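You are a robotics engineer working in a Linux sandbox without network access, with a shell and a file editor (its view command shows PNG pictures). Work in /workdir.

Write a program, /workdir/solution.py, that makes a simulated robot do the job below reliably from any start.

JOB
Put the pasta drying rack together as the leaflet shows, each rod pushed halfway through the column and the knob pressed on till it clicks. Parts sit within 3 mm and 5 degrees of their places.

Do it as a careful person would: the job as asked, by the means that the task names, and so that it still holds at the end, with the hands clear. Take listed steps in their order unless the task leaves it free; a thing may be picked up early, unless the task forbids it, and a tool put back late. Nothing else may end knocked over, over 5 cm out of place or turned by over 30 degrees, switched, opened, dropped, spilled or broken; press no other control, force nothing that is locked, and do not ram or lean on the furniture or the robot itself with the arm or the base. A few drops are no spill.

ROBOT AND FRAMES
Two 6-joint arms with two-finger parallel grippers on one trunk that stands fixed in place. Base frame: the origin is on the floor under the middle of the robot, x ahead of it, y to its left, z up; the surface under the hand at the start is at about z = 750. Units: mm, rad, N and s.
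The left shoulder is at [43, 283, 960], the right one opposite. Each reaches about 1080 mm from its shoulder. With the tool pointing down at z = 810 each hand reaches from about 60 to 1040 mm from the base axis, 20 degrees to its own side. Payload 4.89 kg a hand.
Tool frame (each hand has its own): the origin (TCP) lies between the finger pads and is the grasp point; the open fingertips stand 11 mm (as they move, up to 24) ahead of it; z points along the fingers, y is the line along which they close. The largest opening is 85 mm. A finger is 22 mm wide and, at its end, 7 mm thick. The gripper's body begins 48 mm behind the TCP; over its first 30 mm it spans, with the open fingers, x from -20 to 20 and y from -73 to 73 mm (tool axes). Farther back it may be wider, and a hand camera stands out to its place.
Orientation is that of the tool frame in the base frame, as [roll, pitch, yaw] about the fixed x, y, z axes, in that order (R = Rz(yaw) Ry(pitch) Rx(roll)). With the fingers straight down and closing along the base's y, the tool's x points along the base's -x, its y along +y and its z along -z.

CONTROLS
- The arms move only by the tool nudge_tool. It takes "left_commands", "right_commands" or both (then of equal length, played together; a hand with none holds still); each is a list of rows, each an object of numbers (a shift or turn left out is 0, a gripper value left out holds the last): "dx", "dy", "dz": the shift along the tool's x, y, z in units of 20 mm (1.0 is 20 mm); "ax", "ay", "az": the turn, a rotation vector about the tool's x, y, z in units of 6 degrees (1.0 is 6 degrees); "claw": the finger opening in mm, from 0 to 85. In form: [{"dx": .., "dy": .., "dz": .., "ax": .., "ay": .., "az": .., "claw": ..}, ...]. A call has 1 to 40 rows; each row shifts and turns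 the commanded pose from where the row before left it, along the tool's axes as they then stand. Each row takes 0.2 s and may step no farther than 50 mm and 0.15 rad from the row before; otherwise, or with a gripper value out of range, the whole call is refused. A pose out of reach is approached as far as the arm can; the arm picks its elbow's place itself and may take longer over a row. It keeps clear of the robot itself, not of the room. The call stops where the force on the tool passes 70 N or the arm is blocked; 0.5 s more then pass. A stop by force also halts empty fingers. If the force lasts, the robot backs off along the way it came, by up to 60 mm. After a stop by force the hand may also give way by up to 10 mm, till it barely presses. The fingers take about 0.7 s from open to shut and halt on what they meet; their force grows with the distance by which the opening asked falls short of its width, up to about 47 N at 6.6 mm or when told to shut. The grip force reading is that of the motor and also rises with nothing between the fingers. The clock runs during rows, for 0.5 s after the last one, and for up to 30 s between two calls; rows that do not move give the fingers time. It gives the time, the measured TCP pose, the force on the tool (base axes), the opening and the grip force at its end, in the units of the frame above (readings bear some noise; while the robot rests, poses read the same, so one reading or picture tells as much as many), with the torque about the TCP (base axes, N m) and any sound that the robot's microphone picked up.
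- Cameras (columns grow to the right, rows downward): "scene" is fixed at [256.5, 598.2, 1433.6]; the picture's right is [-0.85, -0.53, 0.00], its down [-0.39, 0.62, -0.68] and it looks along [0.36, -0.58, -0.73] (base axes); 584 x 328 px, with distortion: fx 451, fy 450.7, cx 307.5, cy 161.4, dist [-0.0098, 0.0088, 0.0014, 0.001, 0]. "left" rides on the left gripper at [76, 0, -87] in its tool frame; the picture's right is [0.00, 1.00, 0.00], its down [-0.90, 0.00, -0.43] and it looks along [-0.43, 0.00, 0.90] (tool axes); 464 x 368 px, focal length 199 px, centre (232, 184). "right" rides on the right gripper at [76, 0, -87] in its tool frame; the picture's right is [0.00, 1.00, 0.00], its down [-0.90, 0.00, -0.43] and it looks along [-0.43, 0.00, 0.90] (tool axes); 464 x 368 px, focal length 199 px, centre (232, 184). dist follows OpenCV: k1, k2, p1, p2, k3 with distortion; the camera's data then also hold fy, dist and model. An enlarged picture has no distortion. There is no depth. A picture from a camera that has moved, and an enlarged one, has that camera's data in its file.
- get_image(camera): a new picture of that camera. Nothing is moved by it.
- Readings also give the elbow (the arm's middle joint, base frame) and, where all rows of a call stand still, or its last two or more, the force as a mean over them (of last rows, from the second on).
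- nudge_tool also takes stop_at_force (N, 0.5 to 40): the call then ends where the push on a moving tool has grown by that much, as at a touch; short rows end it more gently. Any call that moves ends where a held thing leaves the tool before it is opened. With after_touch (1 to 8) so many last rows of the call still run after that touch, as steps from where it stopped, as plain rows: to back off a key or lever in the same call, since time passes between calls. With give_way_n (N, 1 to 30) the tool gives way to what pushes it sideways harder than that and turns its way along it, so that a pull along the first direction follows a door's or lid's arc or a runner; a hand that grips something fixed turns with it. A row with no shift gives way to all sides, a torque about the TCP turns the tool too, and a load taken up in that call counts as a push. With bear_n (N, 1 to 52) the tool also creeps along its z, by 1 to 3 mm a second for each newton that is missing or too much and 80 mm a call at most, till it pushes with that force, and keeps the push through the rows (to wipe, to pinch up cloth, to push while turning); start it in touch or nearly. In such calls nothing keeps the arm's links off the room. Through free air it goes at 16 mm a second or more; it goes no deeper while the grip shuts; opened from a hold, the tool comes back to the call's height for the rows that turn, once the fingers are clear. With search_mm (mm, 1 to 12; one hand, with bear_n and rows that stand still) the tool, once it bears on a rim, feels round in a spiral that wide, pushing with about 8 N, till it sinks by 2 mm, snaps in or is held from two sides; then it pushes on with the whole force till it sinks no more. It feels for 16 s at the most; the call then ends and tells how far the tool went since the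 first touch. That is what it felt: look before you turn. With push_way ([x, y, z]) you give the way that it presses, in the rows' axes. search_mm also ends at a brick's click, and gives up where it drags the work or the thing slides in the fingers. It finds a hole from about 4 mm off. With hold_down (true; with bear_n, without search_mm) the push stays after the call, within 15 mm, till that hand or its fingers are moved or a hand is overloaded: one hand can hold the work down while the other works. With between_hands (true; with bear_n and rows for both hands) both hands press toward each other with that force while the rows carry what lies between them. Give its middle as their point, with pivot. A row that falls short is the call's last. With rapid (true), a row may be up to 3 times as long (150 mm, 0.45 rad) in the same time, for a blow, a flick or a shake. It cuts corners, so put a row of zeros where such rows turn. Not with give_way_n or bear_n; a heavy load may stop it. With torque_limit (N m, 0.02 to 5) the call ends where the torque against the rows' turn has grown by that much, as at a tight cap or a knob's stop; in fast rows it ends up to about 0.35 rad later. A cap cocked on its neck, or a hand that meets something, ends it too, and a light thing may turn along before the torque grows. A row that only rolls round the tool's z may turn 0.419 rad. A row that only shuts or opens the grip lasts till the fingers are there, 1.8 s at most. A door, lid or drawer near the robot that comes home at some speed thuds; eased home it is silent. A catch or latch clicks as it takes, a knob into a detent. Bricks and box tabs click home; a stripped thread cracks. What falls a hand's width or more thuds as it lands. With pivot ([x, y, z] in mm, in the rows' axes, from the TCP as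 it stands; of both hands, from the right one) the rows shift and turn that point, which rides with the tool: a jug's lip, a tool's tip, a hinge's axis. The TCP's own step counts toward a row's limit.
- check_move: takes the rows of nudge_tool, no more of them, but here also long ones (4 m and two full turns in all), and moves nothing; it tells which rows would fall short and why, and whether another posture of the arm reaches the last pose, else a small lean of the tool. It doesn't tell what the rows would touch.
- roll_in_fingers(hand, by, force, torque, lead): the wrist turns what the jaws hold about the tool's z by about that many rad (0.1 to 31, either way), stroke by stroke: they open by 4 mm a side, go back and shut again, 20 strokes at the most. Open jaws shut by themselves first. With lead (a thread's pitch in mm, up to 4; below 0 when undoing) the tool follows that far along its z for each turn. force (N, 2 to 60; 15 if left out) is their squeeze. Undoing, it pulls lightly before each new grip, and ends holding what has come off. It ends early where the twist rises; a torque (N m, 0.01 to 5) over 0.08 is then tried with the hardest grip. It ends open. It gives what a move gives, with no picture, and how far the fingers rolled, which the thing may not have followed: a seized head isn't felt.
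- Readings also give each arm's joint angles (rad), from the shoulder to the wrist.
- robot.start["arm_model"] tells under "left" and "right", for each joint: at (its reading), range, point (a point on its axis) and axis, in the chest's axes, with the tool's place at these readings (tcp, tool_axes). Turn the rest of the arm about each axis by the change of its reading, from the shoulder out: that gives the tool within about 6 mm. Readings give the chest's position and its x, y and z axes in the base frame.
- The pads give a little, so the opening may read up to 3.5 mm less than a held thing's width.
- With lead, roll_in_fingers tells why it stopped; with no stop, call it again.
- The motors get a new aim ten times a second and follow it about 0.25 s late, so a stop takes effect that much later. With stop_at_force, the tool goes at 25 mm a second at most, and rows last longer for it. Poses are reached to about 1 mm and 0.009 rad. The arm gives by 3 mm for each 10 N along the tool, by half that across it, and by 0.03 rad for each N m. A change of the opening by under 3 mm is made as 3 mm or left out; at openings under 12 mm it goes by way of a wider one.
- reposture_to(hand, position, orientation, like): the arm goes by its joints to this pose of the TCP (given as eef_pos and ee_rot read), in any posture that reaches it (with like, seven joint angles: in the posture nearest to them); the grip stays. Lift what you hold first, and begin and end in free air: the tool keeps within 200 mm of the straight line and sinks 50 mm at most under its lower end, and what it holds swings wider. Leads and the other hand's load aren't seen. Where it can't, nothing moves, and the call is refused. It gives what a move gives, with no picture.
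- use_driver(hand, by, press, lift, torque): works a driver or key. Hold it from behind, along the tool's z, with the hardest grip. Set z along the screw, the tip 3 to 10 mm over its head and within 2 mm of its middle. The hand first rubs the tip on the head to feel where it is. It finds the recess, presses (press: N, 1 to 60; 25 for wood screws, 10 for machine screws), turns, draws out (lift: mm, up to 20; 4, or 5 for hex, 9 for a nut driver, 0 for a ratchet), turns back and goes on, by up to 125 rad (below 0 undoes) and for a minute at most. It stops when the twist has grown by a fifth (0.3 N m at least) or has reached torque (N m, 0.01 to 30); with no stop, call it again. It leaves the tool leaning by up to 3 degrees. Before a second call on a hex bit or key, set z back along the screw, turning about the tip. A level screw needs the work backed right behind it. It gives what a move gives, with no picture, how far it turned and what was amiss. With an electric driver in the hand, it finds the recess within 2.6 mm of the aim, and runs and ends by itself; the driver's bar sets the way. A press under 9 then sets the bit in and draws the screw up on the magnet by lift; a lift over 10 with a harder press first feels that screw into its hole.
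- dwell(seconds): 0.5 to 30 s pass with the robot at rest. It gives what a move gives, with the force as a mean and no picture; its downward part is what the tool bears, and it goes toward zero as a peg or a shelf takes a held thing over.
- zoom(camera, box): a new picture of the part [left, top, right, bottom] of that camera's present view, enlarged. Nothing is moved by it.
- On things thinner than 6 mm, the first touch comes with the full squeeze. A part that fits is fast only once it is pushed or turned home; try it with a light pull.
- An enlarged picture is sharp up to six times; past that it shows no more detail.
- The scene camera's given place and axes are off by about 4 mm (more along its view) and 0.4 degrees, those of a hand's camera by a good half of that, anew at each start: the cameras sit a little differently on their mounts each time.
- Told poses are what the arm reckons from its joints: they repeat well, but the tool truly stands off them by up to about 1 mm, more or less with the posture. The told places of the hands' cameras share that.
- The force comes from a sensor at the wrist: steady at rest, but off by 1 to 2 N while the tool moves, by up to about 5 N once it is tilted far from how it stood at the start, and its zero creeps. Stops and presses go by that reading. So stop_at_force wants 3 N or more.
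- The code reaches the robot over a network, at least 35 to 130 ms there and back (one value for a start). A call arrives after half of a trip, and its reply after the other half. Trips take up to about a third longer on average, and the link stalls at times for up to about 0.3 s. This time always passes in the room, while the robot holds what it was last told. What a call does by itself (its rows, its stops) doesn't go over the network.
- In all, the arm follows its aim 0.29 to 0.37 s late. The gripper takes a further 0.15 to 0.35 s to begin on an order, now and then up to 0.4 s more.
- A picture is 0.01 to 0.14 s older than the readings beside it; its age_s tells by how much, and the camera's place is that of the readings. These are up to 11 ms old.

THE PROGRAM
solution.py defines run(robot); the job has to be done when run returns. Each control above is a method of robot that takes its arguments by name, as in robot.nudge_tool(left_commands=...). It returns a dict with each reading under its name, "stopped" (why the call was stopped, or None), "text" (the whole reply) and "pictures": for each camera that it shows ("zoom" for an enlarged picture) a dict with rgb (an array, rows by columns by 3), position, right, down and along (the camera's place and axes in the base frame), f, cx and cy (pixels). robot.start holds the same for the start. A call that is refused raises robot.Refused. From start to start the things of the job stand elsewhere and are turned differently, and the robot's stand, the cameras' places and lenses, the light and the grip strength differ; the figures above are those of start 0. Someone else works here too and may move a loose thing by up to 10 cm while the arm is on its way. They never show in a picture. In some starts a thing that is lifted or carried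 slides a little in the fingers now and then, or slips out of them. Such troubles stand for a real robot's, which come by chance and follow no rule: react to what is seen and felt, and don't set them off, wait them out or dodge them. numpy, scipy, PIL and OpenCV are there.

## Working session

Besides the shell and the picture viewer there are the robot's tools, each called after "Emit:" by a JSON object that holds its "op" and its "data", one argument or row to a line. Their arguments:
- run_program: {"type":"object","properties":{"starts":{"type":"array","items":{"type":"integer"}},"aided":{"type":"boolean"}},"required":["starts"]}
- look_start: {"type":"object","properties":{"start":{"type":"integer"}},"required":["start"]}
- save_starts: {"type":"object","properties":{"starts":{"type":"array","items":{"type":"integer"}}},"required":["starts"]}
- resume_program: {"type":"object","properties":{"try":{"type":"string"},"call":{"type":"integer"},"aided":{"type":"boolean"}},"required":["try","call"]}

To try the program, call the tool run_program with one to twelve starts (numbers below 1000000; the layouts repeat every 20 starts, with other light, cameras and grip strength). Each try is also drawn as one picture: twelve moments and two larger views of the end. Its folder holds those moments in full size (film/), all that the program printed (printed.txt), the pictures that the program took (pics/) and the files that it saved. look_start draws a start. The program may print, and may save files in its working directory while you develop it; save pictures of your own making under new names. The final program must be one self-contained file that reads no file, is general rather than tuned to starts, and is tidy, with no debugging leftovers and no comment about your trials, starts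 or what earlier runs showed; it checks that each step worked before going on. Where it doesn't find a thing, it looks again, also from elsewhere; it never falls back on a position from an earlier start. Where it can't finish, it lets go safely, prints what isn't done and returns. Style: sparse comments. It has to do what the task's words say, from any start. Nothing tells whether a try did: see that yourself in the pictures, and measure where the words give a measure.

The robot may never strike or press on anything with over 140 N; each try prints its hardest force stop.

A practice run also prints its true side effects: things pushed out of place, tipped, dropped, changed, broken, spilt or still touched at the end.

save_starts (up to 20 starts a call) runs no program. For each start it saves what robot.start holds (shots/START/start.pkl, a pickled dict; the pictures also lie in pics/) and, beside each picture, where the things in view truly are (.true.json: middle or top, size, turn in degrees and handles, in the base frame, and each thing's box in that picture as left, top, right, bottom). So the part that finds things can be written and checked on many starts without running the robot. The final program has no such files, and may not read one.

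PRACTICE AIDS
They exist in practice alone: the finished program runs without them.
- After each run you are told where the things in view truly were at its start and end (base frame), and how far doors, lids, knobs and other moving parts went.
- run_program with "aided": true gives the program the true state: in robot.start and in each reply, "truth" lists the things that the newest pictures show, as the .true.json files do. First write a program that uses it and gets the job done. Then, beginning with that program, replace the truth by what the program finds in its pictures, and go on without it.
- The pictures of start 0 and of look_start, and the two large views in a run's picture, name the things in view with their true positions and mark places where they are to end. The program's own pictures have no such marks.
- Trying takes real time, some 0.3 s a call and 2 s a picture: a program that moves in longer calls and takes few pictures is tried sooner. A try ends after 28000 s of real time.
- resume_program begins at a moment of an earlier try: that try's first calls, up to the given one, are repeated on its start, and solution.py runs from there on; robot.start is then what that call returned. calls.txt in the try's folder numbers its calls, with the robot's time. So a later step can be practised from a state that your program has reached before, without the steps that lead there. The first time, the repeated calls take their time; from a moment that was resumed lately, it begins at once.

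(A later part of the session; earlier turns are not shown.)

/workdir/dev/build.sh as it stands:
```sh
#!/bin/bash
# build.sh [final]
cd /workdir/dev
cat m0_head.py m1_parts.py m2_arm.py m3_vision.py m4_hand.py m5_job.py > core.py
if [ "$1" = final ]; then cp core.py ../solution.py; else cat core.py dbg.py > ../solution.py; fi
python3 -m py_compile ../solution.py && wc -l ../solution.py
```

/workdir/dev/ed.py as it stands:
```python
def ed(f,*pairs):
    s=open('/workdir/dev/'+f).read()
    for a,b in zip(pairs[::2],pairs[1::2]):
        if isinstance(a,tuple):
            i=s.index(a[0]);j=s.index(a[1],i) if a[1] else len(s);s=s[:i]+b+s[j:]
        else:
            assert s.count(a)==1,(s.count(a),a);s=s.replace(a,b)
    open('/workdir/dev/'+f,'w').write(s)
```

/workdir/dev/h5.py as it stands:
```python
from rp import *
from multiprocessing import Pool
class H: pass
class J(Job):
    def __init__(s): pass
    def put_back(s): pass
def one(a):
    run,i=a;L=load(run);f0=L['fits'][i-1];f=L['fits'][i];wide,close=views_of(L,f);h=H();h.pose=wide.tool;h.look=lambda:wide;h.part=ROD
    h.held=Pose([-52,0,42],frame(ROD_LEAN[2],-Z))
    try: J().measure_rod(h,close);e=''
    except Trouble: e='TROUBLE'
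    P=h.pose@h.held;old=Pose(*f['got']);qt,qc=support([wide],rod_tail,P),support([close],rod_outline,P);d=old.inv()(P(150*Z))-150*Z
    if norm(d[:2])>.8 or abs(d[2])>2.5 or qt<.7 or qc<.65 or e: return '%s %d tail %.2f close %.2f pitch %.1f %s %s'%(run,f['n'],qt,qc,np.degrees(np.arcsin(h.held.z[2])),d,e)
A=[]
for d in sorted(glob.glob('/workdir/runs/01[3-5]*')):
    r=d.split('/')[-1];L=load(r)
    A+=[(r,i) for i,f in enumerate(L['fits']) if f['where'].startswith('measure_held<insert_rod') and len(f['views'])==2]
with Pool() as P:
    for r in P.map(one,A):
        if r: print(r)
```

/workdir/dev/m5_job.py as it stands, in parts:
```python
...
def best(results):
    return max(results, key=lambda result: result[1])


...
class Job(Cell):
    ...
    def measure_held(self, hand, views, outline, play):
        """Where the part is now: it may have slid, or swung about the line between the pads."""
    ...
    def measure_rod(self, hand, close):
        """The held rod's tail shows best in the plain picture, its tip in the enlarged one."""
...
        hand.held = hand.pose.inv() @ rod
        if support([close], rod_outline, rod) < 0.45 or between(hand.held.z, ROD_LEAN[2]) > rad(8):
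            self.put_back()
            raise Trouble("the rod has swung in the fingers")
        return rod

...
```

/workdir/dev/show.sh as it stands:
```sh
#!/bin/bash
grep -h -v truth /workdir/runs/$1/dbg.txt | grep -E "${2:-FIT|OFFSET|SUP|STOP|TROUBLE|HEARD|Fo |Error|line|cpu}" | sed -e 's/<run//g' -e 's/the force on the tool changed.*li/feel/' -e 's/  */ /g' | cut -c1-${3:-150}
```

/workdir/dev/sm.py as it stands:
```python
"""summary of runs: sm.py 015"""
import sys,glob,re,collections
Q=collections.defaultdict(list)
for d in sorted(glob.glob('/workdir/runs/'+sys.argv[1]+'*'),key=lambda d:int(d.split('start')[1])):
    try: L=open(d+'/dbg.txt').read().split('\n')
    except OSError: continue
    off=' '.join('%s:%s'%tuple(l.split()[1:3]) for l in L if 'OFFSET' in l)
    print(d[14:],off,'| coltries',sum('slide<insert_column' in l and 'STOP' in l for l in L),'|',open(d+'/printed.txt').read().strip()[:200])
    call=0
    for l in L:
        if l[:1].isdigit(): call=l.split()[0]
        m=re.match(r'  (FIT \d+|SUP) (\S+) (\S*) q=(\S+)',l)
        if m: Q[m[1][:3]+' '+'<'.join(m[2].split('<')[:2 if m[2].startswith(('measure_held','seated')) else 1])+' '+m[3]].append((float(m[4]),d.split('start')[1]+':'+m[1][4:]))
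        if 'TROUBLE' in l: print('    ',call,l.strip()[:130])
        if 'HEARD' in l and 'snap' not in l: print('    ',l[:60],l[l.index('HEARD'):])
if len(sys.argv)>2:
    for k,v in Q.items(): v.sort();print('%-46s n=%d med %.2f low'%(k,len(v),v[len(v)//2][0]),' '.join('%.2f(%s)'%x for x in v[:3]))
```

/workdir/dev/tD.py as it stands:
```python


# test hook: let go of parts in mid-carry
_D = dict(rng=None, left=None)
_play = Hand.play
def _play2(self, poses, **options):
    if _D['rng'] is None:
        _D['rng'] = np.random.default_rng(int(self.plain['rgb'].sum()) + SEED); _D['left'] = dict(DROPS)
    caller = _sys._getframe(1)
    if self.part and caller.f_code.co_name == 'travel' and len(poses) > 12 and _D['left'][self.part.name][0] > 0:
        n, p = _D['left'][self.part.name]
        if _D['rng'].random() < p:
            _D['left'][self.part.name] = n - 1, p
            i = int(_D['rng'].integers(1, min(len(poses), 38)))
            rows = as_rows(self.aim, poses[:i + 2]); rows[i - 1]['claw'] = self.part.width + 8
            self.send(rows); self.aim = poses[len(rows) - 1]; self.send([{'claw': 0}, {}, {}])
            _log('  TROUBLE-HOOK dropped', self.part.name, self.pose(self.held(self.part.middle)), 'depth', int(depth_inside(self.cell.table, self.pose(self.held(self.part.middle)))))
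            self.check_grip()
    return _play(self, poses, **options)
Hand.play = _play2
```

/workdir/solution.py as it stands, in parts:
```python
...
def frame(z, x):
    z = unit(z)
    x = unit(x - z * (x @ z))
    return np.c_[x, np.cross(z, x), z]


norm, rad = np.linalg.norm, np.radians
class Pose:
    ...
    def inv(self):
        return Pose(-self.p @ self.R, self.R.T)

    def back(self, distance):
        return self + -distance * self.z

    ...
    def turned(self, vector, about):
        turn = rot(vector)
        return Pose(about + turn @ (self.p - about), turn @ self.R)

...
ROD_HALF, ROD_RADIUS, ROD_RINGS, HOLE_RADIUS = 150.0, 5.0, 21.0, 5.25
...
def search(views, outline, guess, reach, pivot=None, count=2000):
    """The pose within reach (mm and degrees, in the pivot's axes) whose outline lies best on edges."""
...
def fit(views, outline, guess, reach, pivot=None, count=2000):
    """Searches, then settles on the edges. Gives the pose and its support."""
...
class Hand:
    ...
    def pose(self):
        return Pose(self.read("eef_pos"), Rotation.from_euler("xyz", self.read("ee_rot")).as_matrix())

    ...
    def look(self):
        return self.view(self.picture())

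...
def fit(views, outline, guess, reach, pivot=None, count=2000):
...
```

```bash
cd /workdir/dev && python3 - <<'E'
from ed import ed
ed('m5_job.py',
('        rod = self.measure_held(hand, [hand.look()], rod_tail, 0)','        hand.held = hand.pose.inv() @ rod\n        if support'),
'''        grip = hand.pose(hand.held(hand.held.inv()(15 * Z) * Z))
        end = self.measure_held(hand, [hand.look()], rod_tail, 0)(-ROD_HALF * Z)
        way = grip - end
        tail = Pose(end, frame(way - (way @ hand.pose.y) * hand.pose.y, -hand.pose.z))
        guesses = [tail.turned(pitch * tail.y, end).back(-ROD_HALF) for pitch in rad([0, 2, -2, 4, -4])]
        rod, _ = best(search([close], ringed_outline, guess, (0, 0.5, 0, 0.6, 1.5, 0), tail, 800) for guess in guesses)
        rod, _ = fit([close], ringed_outline, rod, (0, 0.5, 0, 0.3, 0.5, 0), tail, 300)
''')
E
./build.sh; python3 h5.py | awk '$6<0.65 || /TROUBLE/ || $8>31.5 || $8<28.5'; (printf '\nSEED, DROPS = 0, dict(column=(1, .3), rod=(2, .35), knob=(1, .8))\n'; cat tD.py) >> ../solution.py
```

```text
1874 ../solution.py
014_start4 115 tail 0.66 close 0.47 pitch 24.6 [27.53 -2.85 -1.03] 
015_start45 17 tail 0.78 close 0.59 pitch 29.3 [-0.04  0.    0.29] 
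015_start45 61 tail 0.00 close 0.48 pitch 48.1 [-41.31   0.38   0.7 ] TROUBLE
015_start45 65 tail 0.20 close 1.00 pitch 47.6 [-46.21  -0.3    9.88] TROUBLE
015_start47 49 tail 0.30 close 0.29 pitch 31.3 [-2.77  0.08 -1.11] TROUBLE
015_start59 60 tail 0.87 close 0.59 pitch 30.1 [-0.39  0.01  0.14] 
```

Emit:
{"op": "run_program", "data": {
  "starts": [0,1,2,7],
  "aided": true
}}

```text
start 0: the program ran to its end; ended at 1063 s after 451 calls; force stops 0; side effects: drier knob on the floor; picture: runs/017_start0/film.png
truly, at the start (base frame, mm): pasta rack foot middle [634.0, 83.0, 762.0], turned -14.0 degrees; rack column middle [599.0, 316.0, 783.0], turned -86.0 degrees; drying rod middle [576.0, -80.0, 775.0], turned 1.0 degrees; drying rod middle [576.0, -120.0, 775.0], turned 1.0 degrees; drying rod middle [577.0, -160.0, 775.0], turned 1.0 degrees; drying rod middle [577.0, -200.0, 775.0], turned 1.0 degrees; drying rod middle [577.0, -240.0, 775.0], turned 1.0 degrees; drying rod middle [578.0, -280.0, 775.0], turned 1.0 degrees; rack knob middle [490.0, 252.0, 774.0], turned 173.0 degrees; rod board middle [577.0, -181.0, 763.0], turned -89.0 degrees; column board middle [599.0, 332.0, 762.0], turned -86.0 degrees; pasta rack leaflet middle [901.0, -40.0, 883.0], turned -87.0 degrees
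truly, at the end (base frame, mm): pasta rack foot middle [635.0, 84.0, 762.0], turned -14.0 degrees; rack knob middle [1285.0, -283.0, 16.0], turned 173.0 degrees; column board middle [599.0, 333.0, 762.0], turned -86.0 degrees
Not done: the knob, the last check of the rods (the knob is nowhere to be seen).

start 1: the program ran to its end; ended at 633 s after 285 calls; force stops 0; side effects: none; picture: runs/017_start1/film.png
truly, at the start (base frame, mm): pasta rack foot middle [560.0, 93.0, 762.0], turned 91.0 degrees; rack column middle [629.0, 314.0, 783.0], turned -100.0 degrees; drying rod middle [563.0, -114.0, 775.0], turned 13.0 degrees; drying rod middle [572.0, -153.0, 775.0], turned 13.0 degrees; drying rod middle [581.0, -192.0, 775.0], turned 13.0 degrees; drying rod middle [590.0, -231.0, 775.0], turned 13.0 degrees; drying rod middle [599.0, -270.0, 775.0], turned 13.0 degrees; drying rod middle [608.0, -309.0, 775.0], turned 13.0 degrees; rack knob middle [505.0, 409.0, 774.0], turned -29.0 degrees; column board middle [632.0, 331.0, 762.0], turned -100.0 degrees; rod board middle [586.0, -212.0, 763.0], turned -77.0 degrees; pasta rack leaflet middle [930.0, -17.0, 883.0], turned -85.0 degrees
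truly, at the end (base frame, mm): pasta rack foot middle [560.0, 93.0, 762.0], turned 91.0 degrees; rack column middle [560.0, 93.0, 898.0], turned -91.0 degrees; drying rod middle [559.0, 93.0, 913.0], turned 15.0 degrees; drying rod middle [560.0, 93.0, 933.0], turned 44.0 degrees; drying rod middle [560.0, 92.0, 953.0], turned 75.0 degrees; drying rod middle [560.0, 92.0, 973.0], turned 105.0 degrees; drying rod middle [561.0, 93.0, 993.0], turned 135.0 degrees; drying rod middle [559.0, 93.0, 1013.0], turned -16.0 degrees; rack knob middle [560.0, 93.0, 1051.0], turned 6.0 degrees; column board middle [633.0, 331.0, 762.0], turned -100.0 degrees; rod board middle [586.0, -212.0, 763.0], turned -77.0 degrees

start 2: the program ran to its end; ended at 928 s after 397 calls; force stops 0; side effects: none; picture: runs/017_start2/film.png
truly, at the start (base frame, mm): pasta rack foot middle [698.0, -68.0, 762.0], turned 58.0 degrees; rack column middle [635.0, 165.0, 783.0], turned -102.0 degrees; drying rod middle [623.0, -313.0, 775.0], turned 2.0 degrees; drying rod middle [624.0, -353.0, 775.0], turned 2.0 degrees; drying rod middle [625.0, -393.0, 775.0], turned 2.0 degrees; drying rod middle [626.0, -433.0, 775.0], turned 2.0 degrees; drying rod middle [628.0, -473.0, 775.0], turned 2.0 degrees; drying rod middle [629.0, -513.0, 775.0], turned 2.0 degrees; rack knob middle [504.0, 252.0, 774.0], turned 62.0 degrees; rod board middle [626.0, -414.0, 763.0], turned -88.0 degrees; column board middle [639.0, 181.0, 762.0], turned -102.0 degrees
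truly, at the end (base frame, mm): pasta rack foot middle [698.0, -68.0, 762.0], turned 58.0 degrees; rack column middle [698.0, -67.0, 898.0], turned -124.0 degrees; drying rod middle [698.0, -67.0, 913.0], turned -19.0 degrees; drying rod middle [697.0, -67.0, 933.0], turned 12.0 degrees; drying rod middle [697.0, -67.0, 953.0], turned 42.0 degrees; drying rod middle [698.0, -67.0, 973.0], turned 73.0 degrees; drying rod middle [698.0, -68.0, 993.0], turned 103.0 degrees; drying rod middle [698.0, -67.0, 1013.0], turned 133.0 degrees; rack knob middle [698.0, -67.0, 1051.0], turned 117.0 degrees; rod board middle [626.0, -413.0, 763.0], turned -89.0 degrees

start 7: the program ran to its end; ended at 954 s after 417 calls; force stops 0; side effects: none; picture: runs/017_start7/film.png
truly, at the start (base frame, mm): pasta rack foot middle [630.0, 119.0, 762.0], turned -40.0 degrees; rack column middle [664.0, 397.0, 783.0], turned -92.0 degrees; drying rod middle [711.0, -89.0, 775.0], turned -7.0 degrees; drying rod middle [706.0, -128.0, 775.0], turned -7.0 degrees; drying rod middle [701.0, -168.0, 775.0], turned -7.0 degrees; drying rod middle [696.0, -208.0, 775.0], turned -7.0 degrees; drying rod middle [690.0, -247.0, 775.0], turned -7.0 degrees; drying rod middle [685.0, -287.0, 775.0], turned -7.0 degrees; rack knob middle [553.0, 280.0, 766.0], turned -175.0 degrees; column board middle [665.0, 414.0, 762.0], turned -92.0 degrees; rod board middle [698.0, -189.0, 763.0], turned -97.0 degrees; pasta rack leaflet middle [1028.0, 199.0, 883.0], turned -85.0 degrees
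truly, at the end (base frame, mm): pasta rack foot middle [631.0, 120.0, 762.0], turned -40.0 degrees; rack column middle [631.0, 120.0, 898.0], turned 140.0 degrees; drying rod middle [631.0, 120.0, 913.0], turned 65.0 degrees; drying rod middle [632.0, 120.0, 933.0], turned 95.0 degrees; drying rod middle [632.0, 119.0, 953.0], turned 125.0 degrees; drying rod middle [632.0, 120.0, 973.0], turned -25.0 degrees; drying rod middle [631.0, 120.0, 993.0], turned 5.0 degrees; drying rod middle [631.0, 120.0, 1013.0], turned 35.0 degrees; rack knob middle [631.0, 120.0, 1051.0], turned 124.0 degrees; column board middle [665.0, 414.0, 762.0], turned -92.0 degrees
```

```bash
cd /workdir/dev; python3 sm.py 017; grep cpu /workdir/runs/017*/dbg.txt; ./show.sh 017_start0 | grep -A12 "dropped knob" | cut -c1-140
```

```text
017_start0 1:2.6 1:0.5 2:1.5 3:0.8 4:0.6 5:-0.6 6:-2.6 6:-0.4 | coltries 7 | Not done: the knob, the last check of the rods (the knob is nowhere to be seen).
     117 TROUBLE-HOOK dropped rod [736.1 -86.8 925.9] depth 365
     117 TROUBLE ('the rod has slipped out of the fingers',) check_grip<travel<insert_rod
     280 t=635 L travel<mount_knob<fit_knob n=12 [616.0, 239.7, 1 HEARD thud, thud, thud
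     281 t=637 L travel<mount_knob<fit_knob n=3 [616.1, 239.9, 10 HEARD thud
     281 TROUBLE-HOOK dropped knob [ 618.7  239.3 1032. ] depth 245
     281 TROUBLE ('the knob has slipped out of the fingers',) check_grip<travel<mount_knob
     303 TROUBLE ('the knob is nowhere to be seen',) locate<ready_knob<mount_knob
     326 TROUBLE ('the knob is nowhere to be seen',) locate<ready_knob<mount_knob
     351 TROUBLE ('the knob is nowhere to be seen',) locate<ready_knob<mount_knob
     374 TROUBLE ('the knob is nowhere to be seen',) locate<ready_knob<mount_knob
     399 TROUBLE ('the knob is nowhere to be seen',) locate<ready_knob<mount_knob
     422 TROUBLE ('the knob is nowhere to be seen',) locate<ready_knob<mount_knob
     448 TROUBLE ('the knob is nowhere to be seen',) locate<ready_knob<mount_knob
017_start1 1:-0.9 2:-0.6 3:-1.2 4:-0.8 5:-0.4 6:0.6 | coltries 1 | 
     163 TROUBLE-HOOK dropped rod [ 736.7 -146.4  891.1] depth 368
     163 TROUBLE ('the rod has slipped out of the fingers',) check_grip<travel<insert_rod
     248 t=550 L travel<mount_knob<fit_knob n=16 [627.9, 230.4, 1 HEARD thud
     249 TROUBLE-HOOK dropped knob [ 628.4  231.  1041. ] depth 258
     249 TROUBLE ('the knob has slipped out of the fingers',) check_grip<travel<mount_knob
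     267 TROUBLE ('the knob does not go over the peg',) mount_knob<fit_knob<attempt
017_start2 1:0.3 2:-0.8 3:-1.7 3:-0.1 4:-2.3 4:-0.1 5:-1.2 6:-0.5 | coltries 1 | 
     111 TROUBLE-HOOK dropped rod [ 604.1 -308.5  891.8] depth 182
     111 TROUBLE ('the rod has slipped out of the fingers',) check_grip<travel<insert_rod
     234 TROUBLE-HOOK dropped rod [ 835.5 -283.   960.1] depth 413
     234 TROUBLE ('the rod has slipped out of the fingers',) check_grip<travel<insert_rod
     262 TROUBLE ('a part has shifted in the fingers',) measure_held<measure_rod<insert_rod
     290 TROUBLE ('a part has shifted in the fingers',) measure_held<measure_rod<insert_rod
     346 t=802 L travel<mount_knob<fit_knob n=10 [644.9, 193.0, 9 HEARD thud
     347 TROUBLE-HOOK dropped knob [645.6 192.4 961.2] depth 224
     347 TROUBLE ('the knob has slipped out of the fingers',) check_grip<travel<mount_knob
017_start7 1:3.5 1:0.5 2:2.4 2:0.5 3:1.0 4:0.9 5:-0.1 6:0.1 | coltries 11 | 
     84 t=176 L travel<set_down<rest_knob n=39 [706.8, 408.3, 886 HEARD thud
     84 TROUBLE ('the knob has slipped out of the fingers',) check_grip<travel<set_down
     99 t=210 L travel<set_down<rest_knob n=27 [695.7, 516.2, 892 HEARD thud
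     100 TROUBLE-HOOK dropped knob [698.8 510.7 875. ] depth 225
     100 TROUBLE ('the knob has slipped out of the fingers',) check_grip<travel<set_down
     186 TROUBLE ('a part has shifted in the fingers',) measure_held<measure_rod<insert_rod
     206 TROUBLE-HOOK dropped rod [703.9 -76.1 892.3] depth 230
     206 TROUBLE ('the rod has slipped out of the fingers',) check_grip<travel<insert_rod
     228 TROUBLE-HOOK dropped rod [651.8 -79.6 932.2] depth 178
     228 TROUBLE ('the rod has slipped out of the fingers',) check_grip<travel<insert_rod
/workdir/runs/017_start0/dbg.txt:cpu 66 calls 451 pics 149
/workdir/runs/017_start1/dbg.txt:cpu 53 calls 285 pics 74
/workdir/runs/017_start2/dbg.txt:cpu 75 calls 397 pics 104
/workdir/runs/017_start7/dbg.txt:cpu 70 calls 417 pics 100
 TROUBLE-HOOK dropped knob [ 618.7 239.3 1032. ] depth 245
 TROUBLE ('the knob has slipped out of the fingers',) check_grip<travel<mount_knob
 TROUBLE ('the knob is nowhere to be seen',) locate<ready_knob<mount_knob
 TROUBLE ('the knob is nowhere to be seen',) locate<ready_knob<mount_knob
 FIT 118 study_foot<locate<find_rack foot q=0.93 d [-0.1 -0.9 0. -0. 0. 1.4] at [635.6 84.3 774. ] z [-0.0, 0.0, 1.0]
 TROUBLE ('the knob is nowhere to be seen',) locate<ready_knob<mount_knob
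 TROUBLE ('the knob is nowhere to be seen',) locate<ready_knob<mount_knob
 FIT 119 study_foot<locate<find_rack foot q=0.99 d [ 1. -0.8 0. 0. 0. 0.3] at [635.3 83.1 774. ] z [0.0, 0.0, 1.0]
 TROUBLE ('the knob is nowhere to be seen',) locate<ready_knob<mount_knob
 TROUBLE ('the knob is nowhere to be seen',) locate<ready_knob<mount_knob
 FIT 120 study_foot<locate<find_rack foot q=0.93 d [ 1.4 -0.1 0. -0. 0. 1.5] at [636.3 83.7 774. ] z [-0.0, 0.0, 1.0]
 TROUBLE ('the knob is nowhere to be seen',) locate<ready_knob<mount_knob
cpu 66 calls 451 pics 149
```

```bash
cd /workdir/dev && for s in 0 7; do ./show.sh 017_start$s 'insert_column' 130 | grep -E 'STOP|FIT|travel' | sed 's/measure_held<insert_column<stand_column//; s/slide<insert_column<stand_column//; s/STOP.*//' | tail -n +9; done; ./show.sh 017_start1 'mount_knob' 150 | sed -n '/^25[89]/,/^268/p' | grep -v 'measure_held.*q=0.[0-5]'
```

```text
 FIT 10  column q=0.20 d [ 0.6 -0. 1.2 -1. 0.9 0.2] at [633.8 54.7 834.5] z [0.03, 0.483, 0
 FIT 11  column q=0.24 d [ 0.5 -0. -1.2 0.4 0.1 -0.1] at [633.1 65.3 831.2] z [0.042, 0.355
 FIT 12  column q=0.70 d [ 0.7 -0.1 -1.2 -1. 1.3 -0.4] at [635.3 82.8 829.4] z [0.006, 0.00
 FIT 13  column q=0.68 d [ 1. -0.2 -0.4 -0.8 1.2 -0.1] at [635.5 83.9 828.8] z [-0.001, -0.
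 FIT 14  column q=0.75 d [ 1.6 -0.1 -1.2 -0.3 0.7 -0.5] at [635.4 82.8 829.4] z [0.0, 0.001
 FIT 15  column q=0.19 d [ 0.4 0.1 0.6 -0.2 -0.3 -0.1] at [635.8 88. 819.7] z [-0.011, -0.2
 FIT 16  column q=0.23 d [-2.2 -0.1 -1.5 -0.6 -0.7 1.5] at [640.3 140.4 876.4] z [-0.062, -
 FIT 17 insert_column<stand_column<attempt foot q=0.95 d [-0.7 -1.9 0. 0. 0. 0.1] at [635.2 84.5 774. ] z [-0.0, 0.0, 1.0]
30 t=67 L  n=18 [635.4, 88.4, 883.8] F [-1.9, -1.2, 0.0] w 33.2 
33 t=72 L  n=18 [635.4, 87.8, 883.6] F [-2.6, -2.3, 1.0] w 33.2 
37 t=79 L  n=18 [635.1, 88.4, 883.8] F [-1.9, -1.9, 0.3] w 33.2 
41 t=85 L  n=18 [634.3, 87.3, 883.8] F [-2.2, -0.8, 0.6] w 33.2 
45 t=92 L  n=18 [635.2, 87.2, 883.6] F [-2.5, -1.2, 0.1] w 33.2 
50 t=100 L  n=18 [637.1, 87.0, 883.0] F [-3.2, 0.1, -3.5] w 33.2 
53 t=106 L  n=18 [636.4, 88.4, 866.2] F [-2.7, -1.6, 0.4] w 33.2 
 FIT 10  column q=0.20 d [ 0.1 -0.1 -0.5 -0.4 -0.2 -0.1] at [615.7 101.9 842.9] z [0.267, 0
 FIT 11  column q=0.22 d [ 0.1 0. -0.2 0.2 -0.5 0.1] at [621.9 110.9 822.2] z [0.161, 0.24,
 FIT 12  column q=0.19 d [ 0.3 -0.1 0.5 -0.2 0. -0.2] at [624.8 116.1 824.3] z [0.096, 0.09
 FIT 13  column q=0.67 d [ 0.3 -0.1 -0.3 0.2 0.3 0.1] at [631.6 124.8 828.7] z [-0.033, -0.
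 FIT 14  column q=0.66 d [ 0.4 -0. 0.2 0.1 -0.2 0.2] at [631.7 124.9 828.8] z [-0.033, -0.0
 FIT 15  column q=0.19 d [-1. -0.1 -0.3 0.8 -0.3 -0. ] at [632.5 126.1 829.2] z [-0.128, -0
 FIT 16  column q=0.12 d [-0.5 -0.1 -1.4 -0.5 -0.9 0.1] at [662.8 165. 869.8] z [-0.383, -0
 FIT 17 insert_column<stand_column<attempt foot q=1.00 d [ 0.8 0.3 -0. -0. 0. 0.1] at [629.4 120. 774. ] z [-0.0, -0.0, 1.0]
29 t=66 L  n=18 [634.3, 127.0, 870.4] F [3.7, 1.0, 2.6] w 33.1 
32 t=72 L  n=18 [634.5, 127.9, 870.2] F [3.4, 0.2, 3.7] w 33.1 
36 t=80 L  n=18 [633.0, 127.5, 870.0] F [3.8, 0.5, 2.8] w 33.1 
40 t=87 L  n=18 [633.5, 126.4, 869.9] F [3.7, 1.1, 2.2] w 33.1 
43 t=93 L  n=18 [633.6, 126.3, 870.2] F [3.4, 1.0, 3.0] w 33.1 
46 t=100 L  n=18 [635.6, 126.5, 870.2] F [2.9, 0.6, 2.7] w 33.1 
50 t=107 L  n=18 [635.2, 127.5, 870.2] F [3.4, 0.2, 2.9] w 33.1 
54 t=113 L  n=18 [631.7, 127.2, 889.9] F [3.6, 0.3, 2.8] w 33.1 
58 t=118 L  n=18 [634.0, 124.8, 890.0] F [3.4, 0.8, 3.0] w 33.1 
61 t=123 L  n=18 [635.6, 124.3, 889.9] F [3.2, 0.7, 3.0] w 33.1 
64 t=129 L  n=18 [636.4, 127.1, 867.0] F [3.0, 1.2, 3.5] w 33.1 
259 t=568 L slide<take<mount_knob n=4 [635.5, 269.4, 823.7] F [-0.6, 0.3, 1.4] w 50.5 
260 t=571 L slide<take<mount_knob n=10 [632.0, 259.2, 785.4] F [-0.4, 0.5, 1.4] w 50.5 
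261 t=573 L claw<take<mount_knob n=3 [632.0, 259.2, 785.6] F [-0.9, 0.4, 2.1] w 31.5 
262 t=576 L slide<take<mount_knob n=9 [632.5, 258.5, 841.4] F [-1.4, 0.1, 1.4] w 31.5 
263 t=582 L travel<mount_knob<fit_knob n=24 [568.2, 78.0, 1088.7] F [-0.6, 0.6, 0.9] w 31.5 
 FIT 115 measure_held<mount_knob<fit_knob knob q=0.85 d [-0.5 0. 0.7 0.3 2.3 -0.1] at [ 570.8 73.7 1078. ] z [0.031, -0.043, 0.999]
 FIT 116 measure_held<mount_knob<fit_knob knob q=0.85 d [ 0. -0.1 -0.2 0.2 -0. 0.1] at [ 570.9 73.4 1077.8] z [-0.287, 0.536, 0.794]
 FIT 117 measure_held<mount_knob<fit_knob knob q=0.71 d [-0. 0.1 -0.3 -0.2 2. 0. ] at [ 562.8 87.2 1087.1] z [-0.235, 0.39, 0.89]
 FIT 118 measure_held<mount_knob<fit_knob knob q=0.86 d [-1. -0. 1.4 0.3 6.1 -0.1] at [ 570.5 74.1 1078.2] z [0.013, -0.019, 1.0]
 FIT 119 measure_held<mount_knob<fit_knob knob q=0.84 d [-0.3 -0. 0.4 0. 1.5 -0. ] at [ 570.8 73.7 1077.9] z [0.033, -0.047, 0.998]
 FIT 120 measure_held<mount_knob<fit_knob knob q=0.83 d [ 0.1 -0. 0.1 -0. -0.5 0. ] at [ 571.2 73. 1077.6] z [0.099, -0.156, 0.983]
 FIT 121 measure_held<mount_knob<fit_knob knob q=0.80 d [ 0.3 -0.1 0. -0.5 -3.1 0.3] at [ 571.2 73.1 1077.7] z [0.123, -0.176, 0.977]
 FIT 123 mount_knob<fit_knob<attempt column q=0.58 d [ 0.3 -0.3 -0.6 -0. -0. -0. ] at [559.7 93.2 773.4] z [0.0, 0.0, 1.0]
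265 t=584 L slide<mount_knob<fit_knob n=5 [556.7, 97.5, 1074.7] F [-0.4, 0.5, 1.5] w 31.5 
266 t=585 L slide<bring<mount_knob n=3 [557.0, 97.7, 1076.9] F [-0.2, -0.1, 1.2] w 31.5 
267 t=588 L slide<mount_knob<fit_knob n=15 [556.9, 97.6, 1068.6] F [-0.3, 0.1, 1.4] w 31.5 STOP stopped in row 9 (left hand): feel 
 TROUBLE ('the knob does not go over the peg',) mount_knob<fit_knob<attempt
269 t=593 L travel<mount_knob<fit_knob n=6 [568.1, 79.9, 1093.2] F [-0.8, 0.8, 1.2] w 31.5 
 FIT 124 measure_held<mount_knob<fit_knob knob q=0.85 d [-0.1 -0.1 0.3 -0.1 0. 0. ] at [ 571.1 75.1 1082.6] z [-0.001, -0.003, 1.0]
 FIT 125 measure_held<mount_knob<fit_knob knob q=0.86 d [-0.2 -0.1 0.1 -0.3 -0.9 -0.1] at [ 571. 75.1 1082.7] z [-0.328, 0.526, 0.784]
 FIT 126 measure_held<mount_knob<fit_knob knob q=0.79 d [ 0.3 -0. -0.2 -0. 2.3 0. ] at [ 570.6 75.8 1083.3] z [-0.191, 0.315, 0.93]
 FIT 127 measure_held<mount_knob<fit_knob knob q=0.86 d [-0.9 -0.2 1.4 -0.6 5.7 0.2] at [ 571. 75.4 1082.8] z [-0.007, 0.013, 1.0]
 FIT 128 measure_held<mount_knob<fit_knob knob q=0.85 d [-0.1 -0. 0.4 0. 0.2 -0. ] at [ 571.1 75.1 1082.6] z [-0.001, -0.004, 1.0]
 FIT 129 measure_held<mount_knob<fit_knob knob q=0.85 d [-0. 0. 0.2 -0.2 -0.8 0.1] at [ 571.5 74.4 1082.4] z [0.065, -0.116, 0.991]
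 FIT 130 measure_held<mount_knob<fit_knob knob q=0.73 d [ 1.5 -0.1 -0.9 0.3 -5.1 -0.2] at [ 571.1 75. 1083. ] z [0.144, -0.208, 0.968]
 FIT 132 mount_knob<fit_knob<attempt column q=0.70 d [ 0.2 -0.1 -0.6 -0. -0. -0. ] at [559.9 93.3 773.4] z [0.0, 0.0, 1.0]
271 t=595 L slide<mount_knob<fit_knob n=5 [557.1, 97.3, 1077.2] F [-0.4, -0.2, 0.8] w 31.5 
272 t=596 L slide<bring<mount_knob n=3 [556.7, 98.0, 1077.2] F [0.2, -0.4, 1.6] w 31.5 
273 t=600 L slide<mount_knob<fit_knob n=15 [557.1, 97.7, 1063.3] F [-0.5, 0.2, 2.7] w 31.5 STOP stopped in row 13 (left hand): the force on the tool c
274 t=601 L slide<press_home<mount_knob n=4 [557.2, 97.6, 1062.9] F [-0.3, 0.1, 7.9] w 31.5 
275 t=602 L slide<press_home<mount_knob n=4 [557.1, 97.8, 1062.0] F [0.8, 0.2, 12.6] w 31.5 
276 t=604 L slide<press_home<mount_knob n=4 [557.2, 97.3, 1061.7] F [-0.6, -0.1, 17.7] w 31.5 HEARD snap
277 t=606 L slide<press_home<mount_knob n=5 [557.1, 97.3, 1061.8] F [-0.3, 0.1, -1.5] w 31.5 
278 t=608 L claw<release<mount_knob n=3 [556.7, 98.0, 1063.4] F [0.0, 0.2, 1.9] w 49.5 
279 t=610 L slide<release<mount_knob n=8 [546.7, 113.4, 1120.4] F [-0.2, 0.3, 1.1] w 49.5 
280 t=614 L travel<park<mount_knob n=16 [480.4, 479.4, 1080.6] F [-0.6, 0.0, 0.3] w 49.5 
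```

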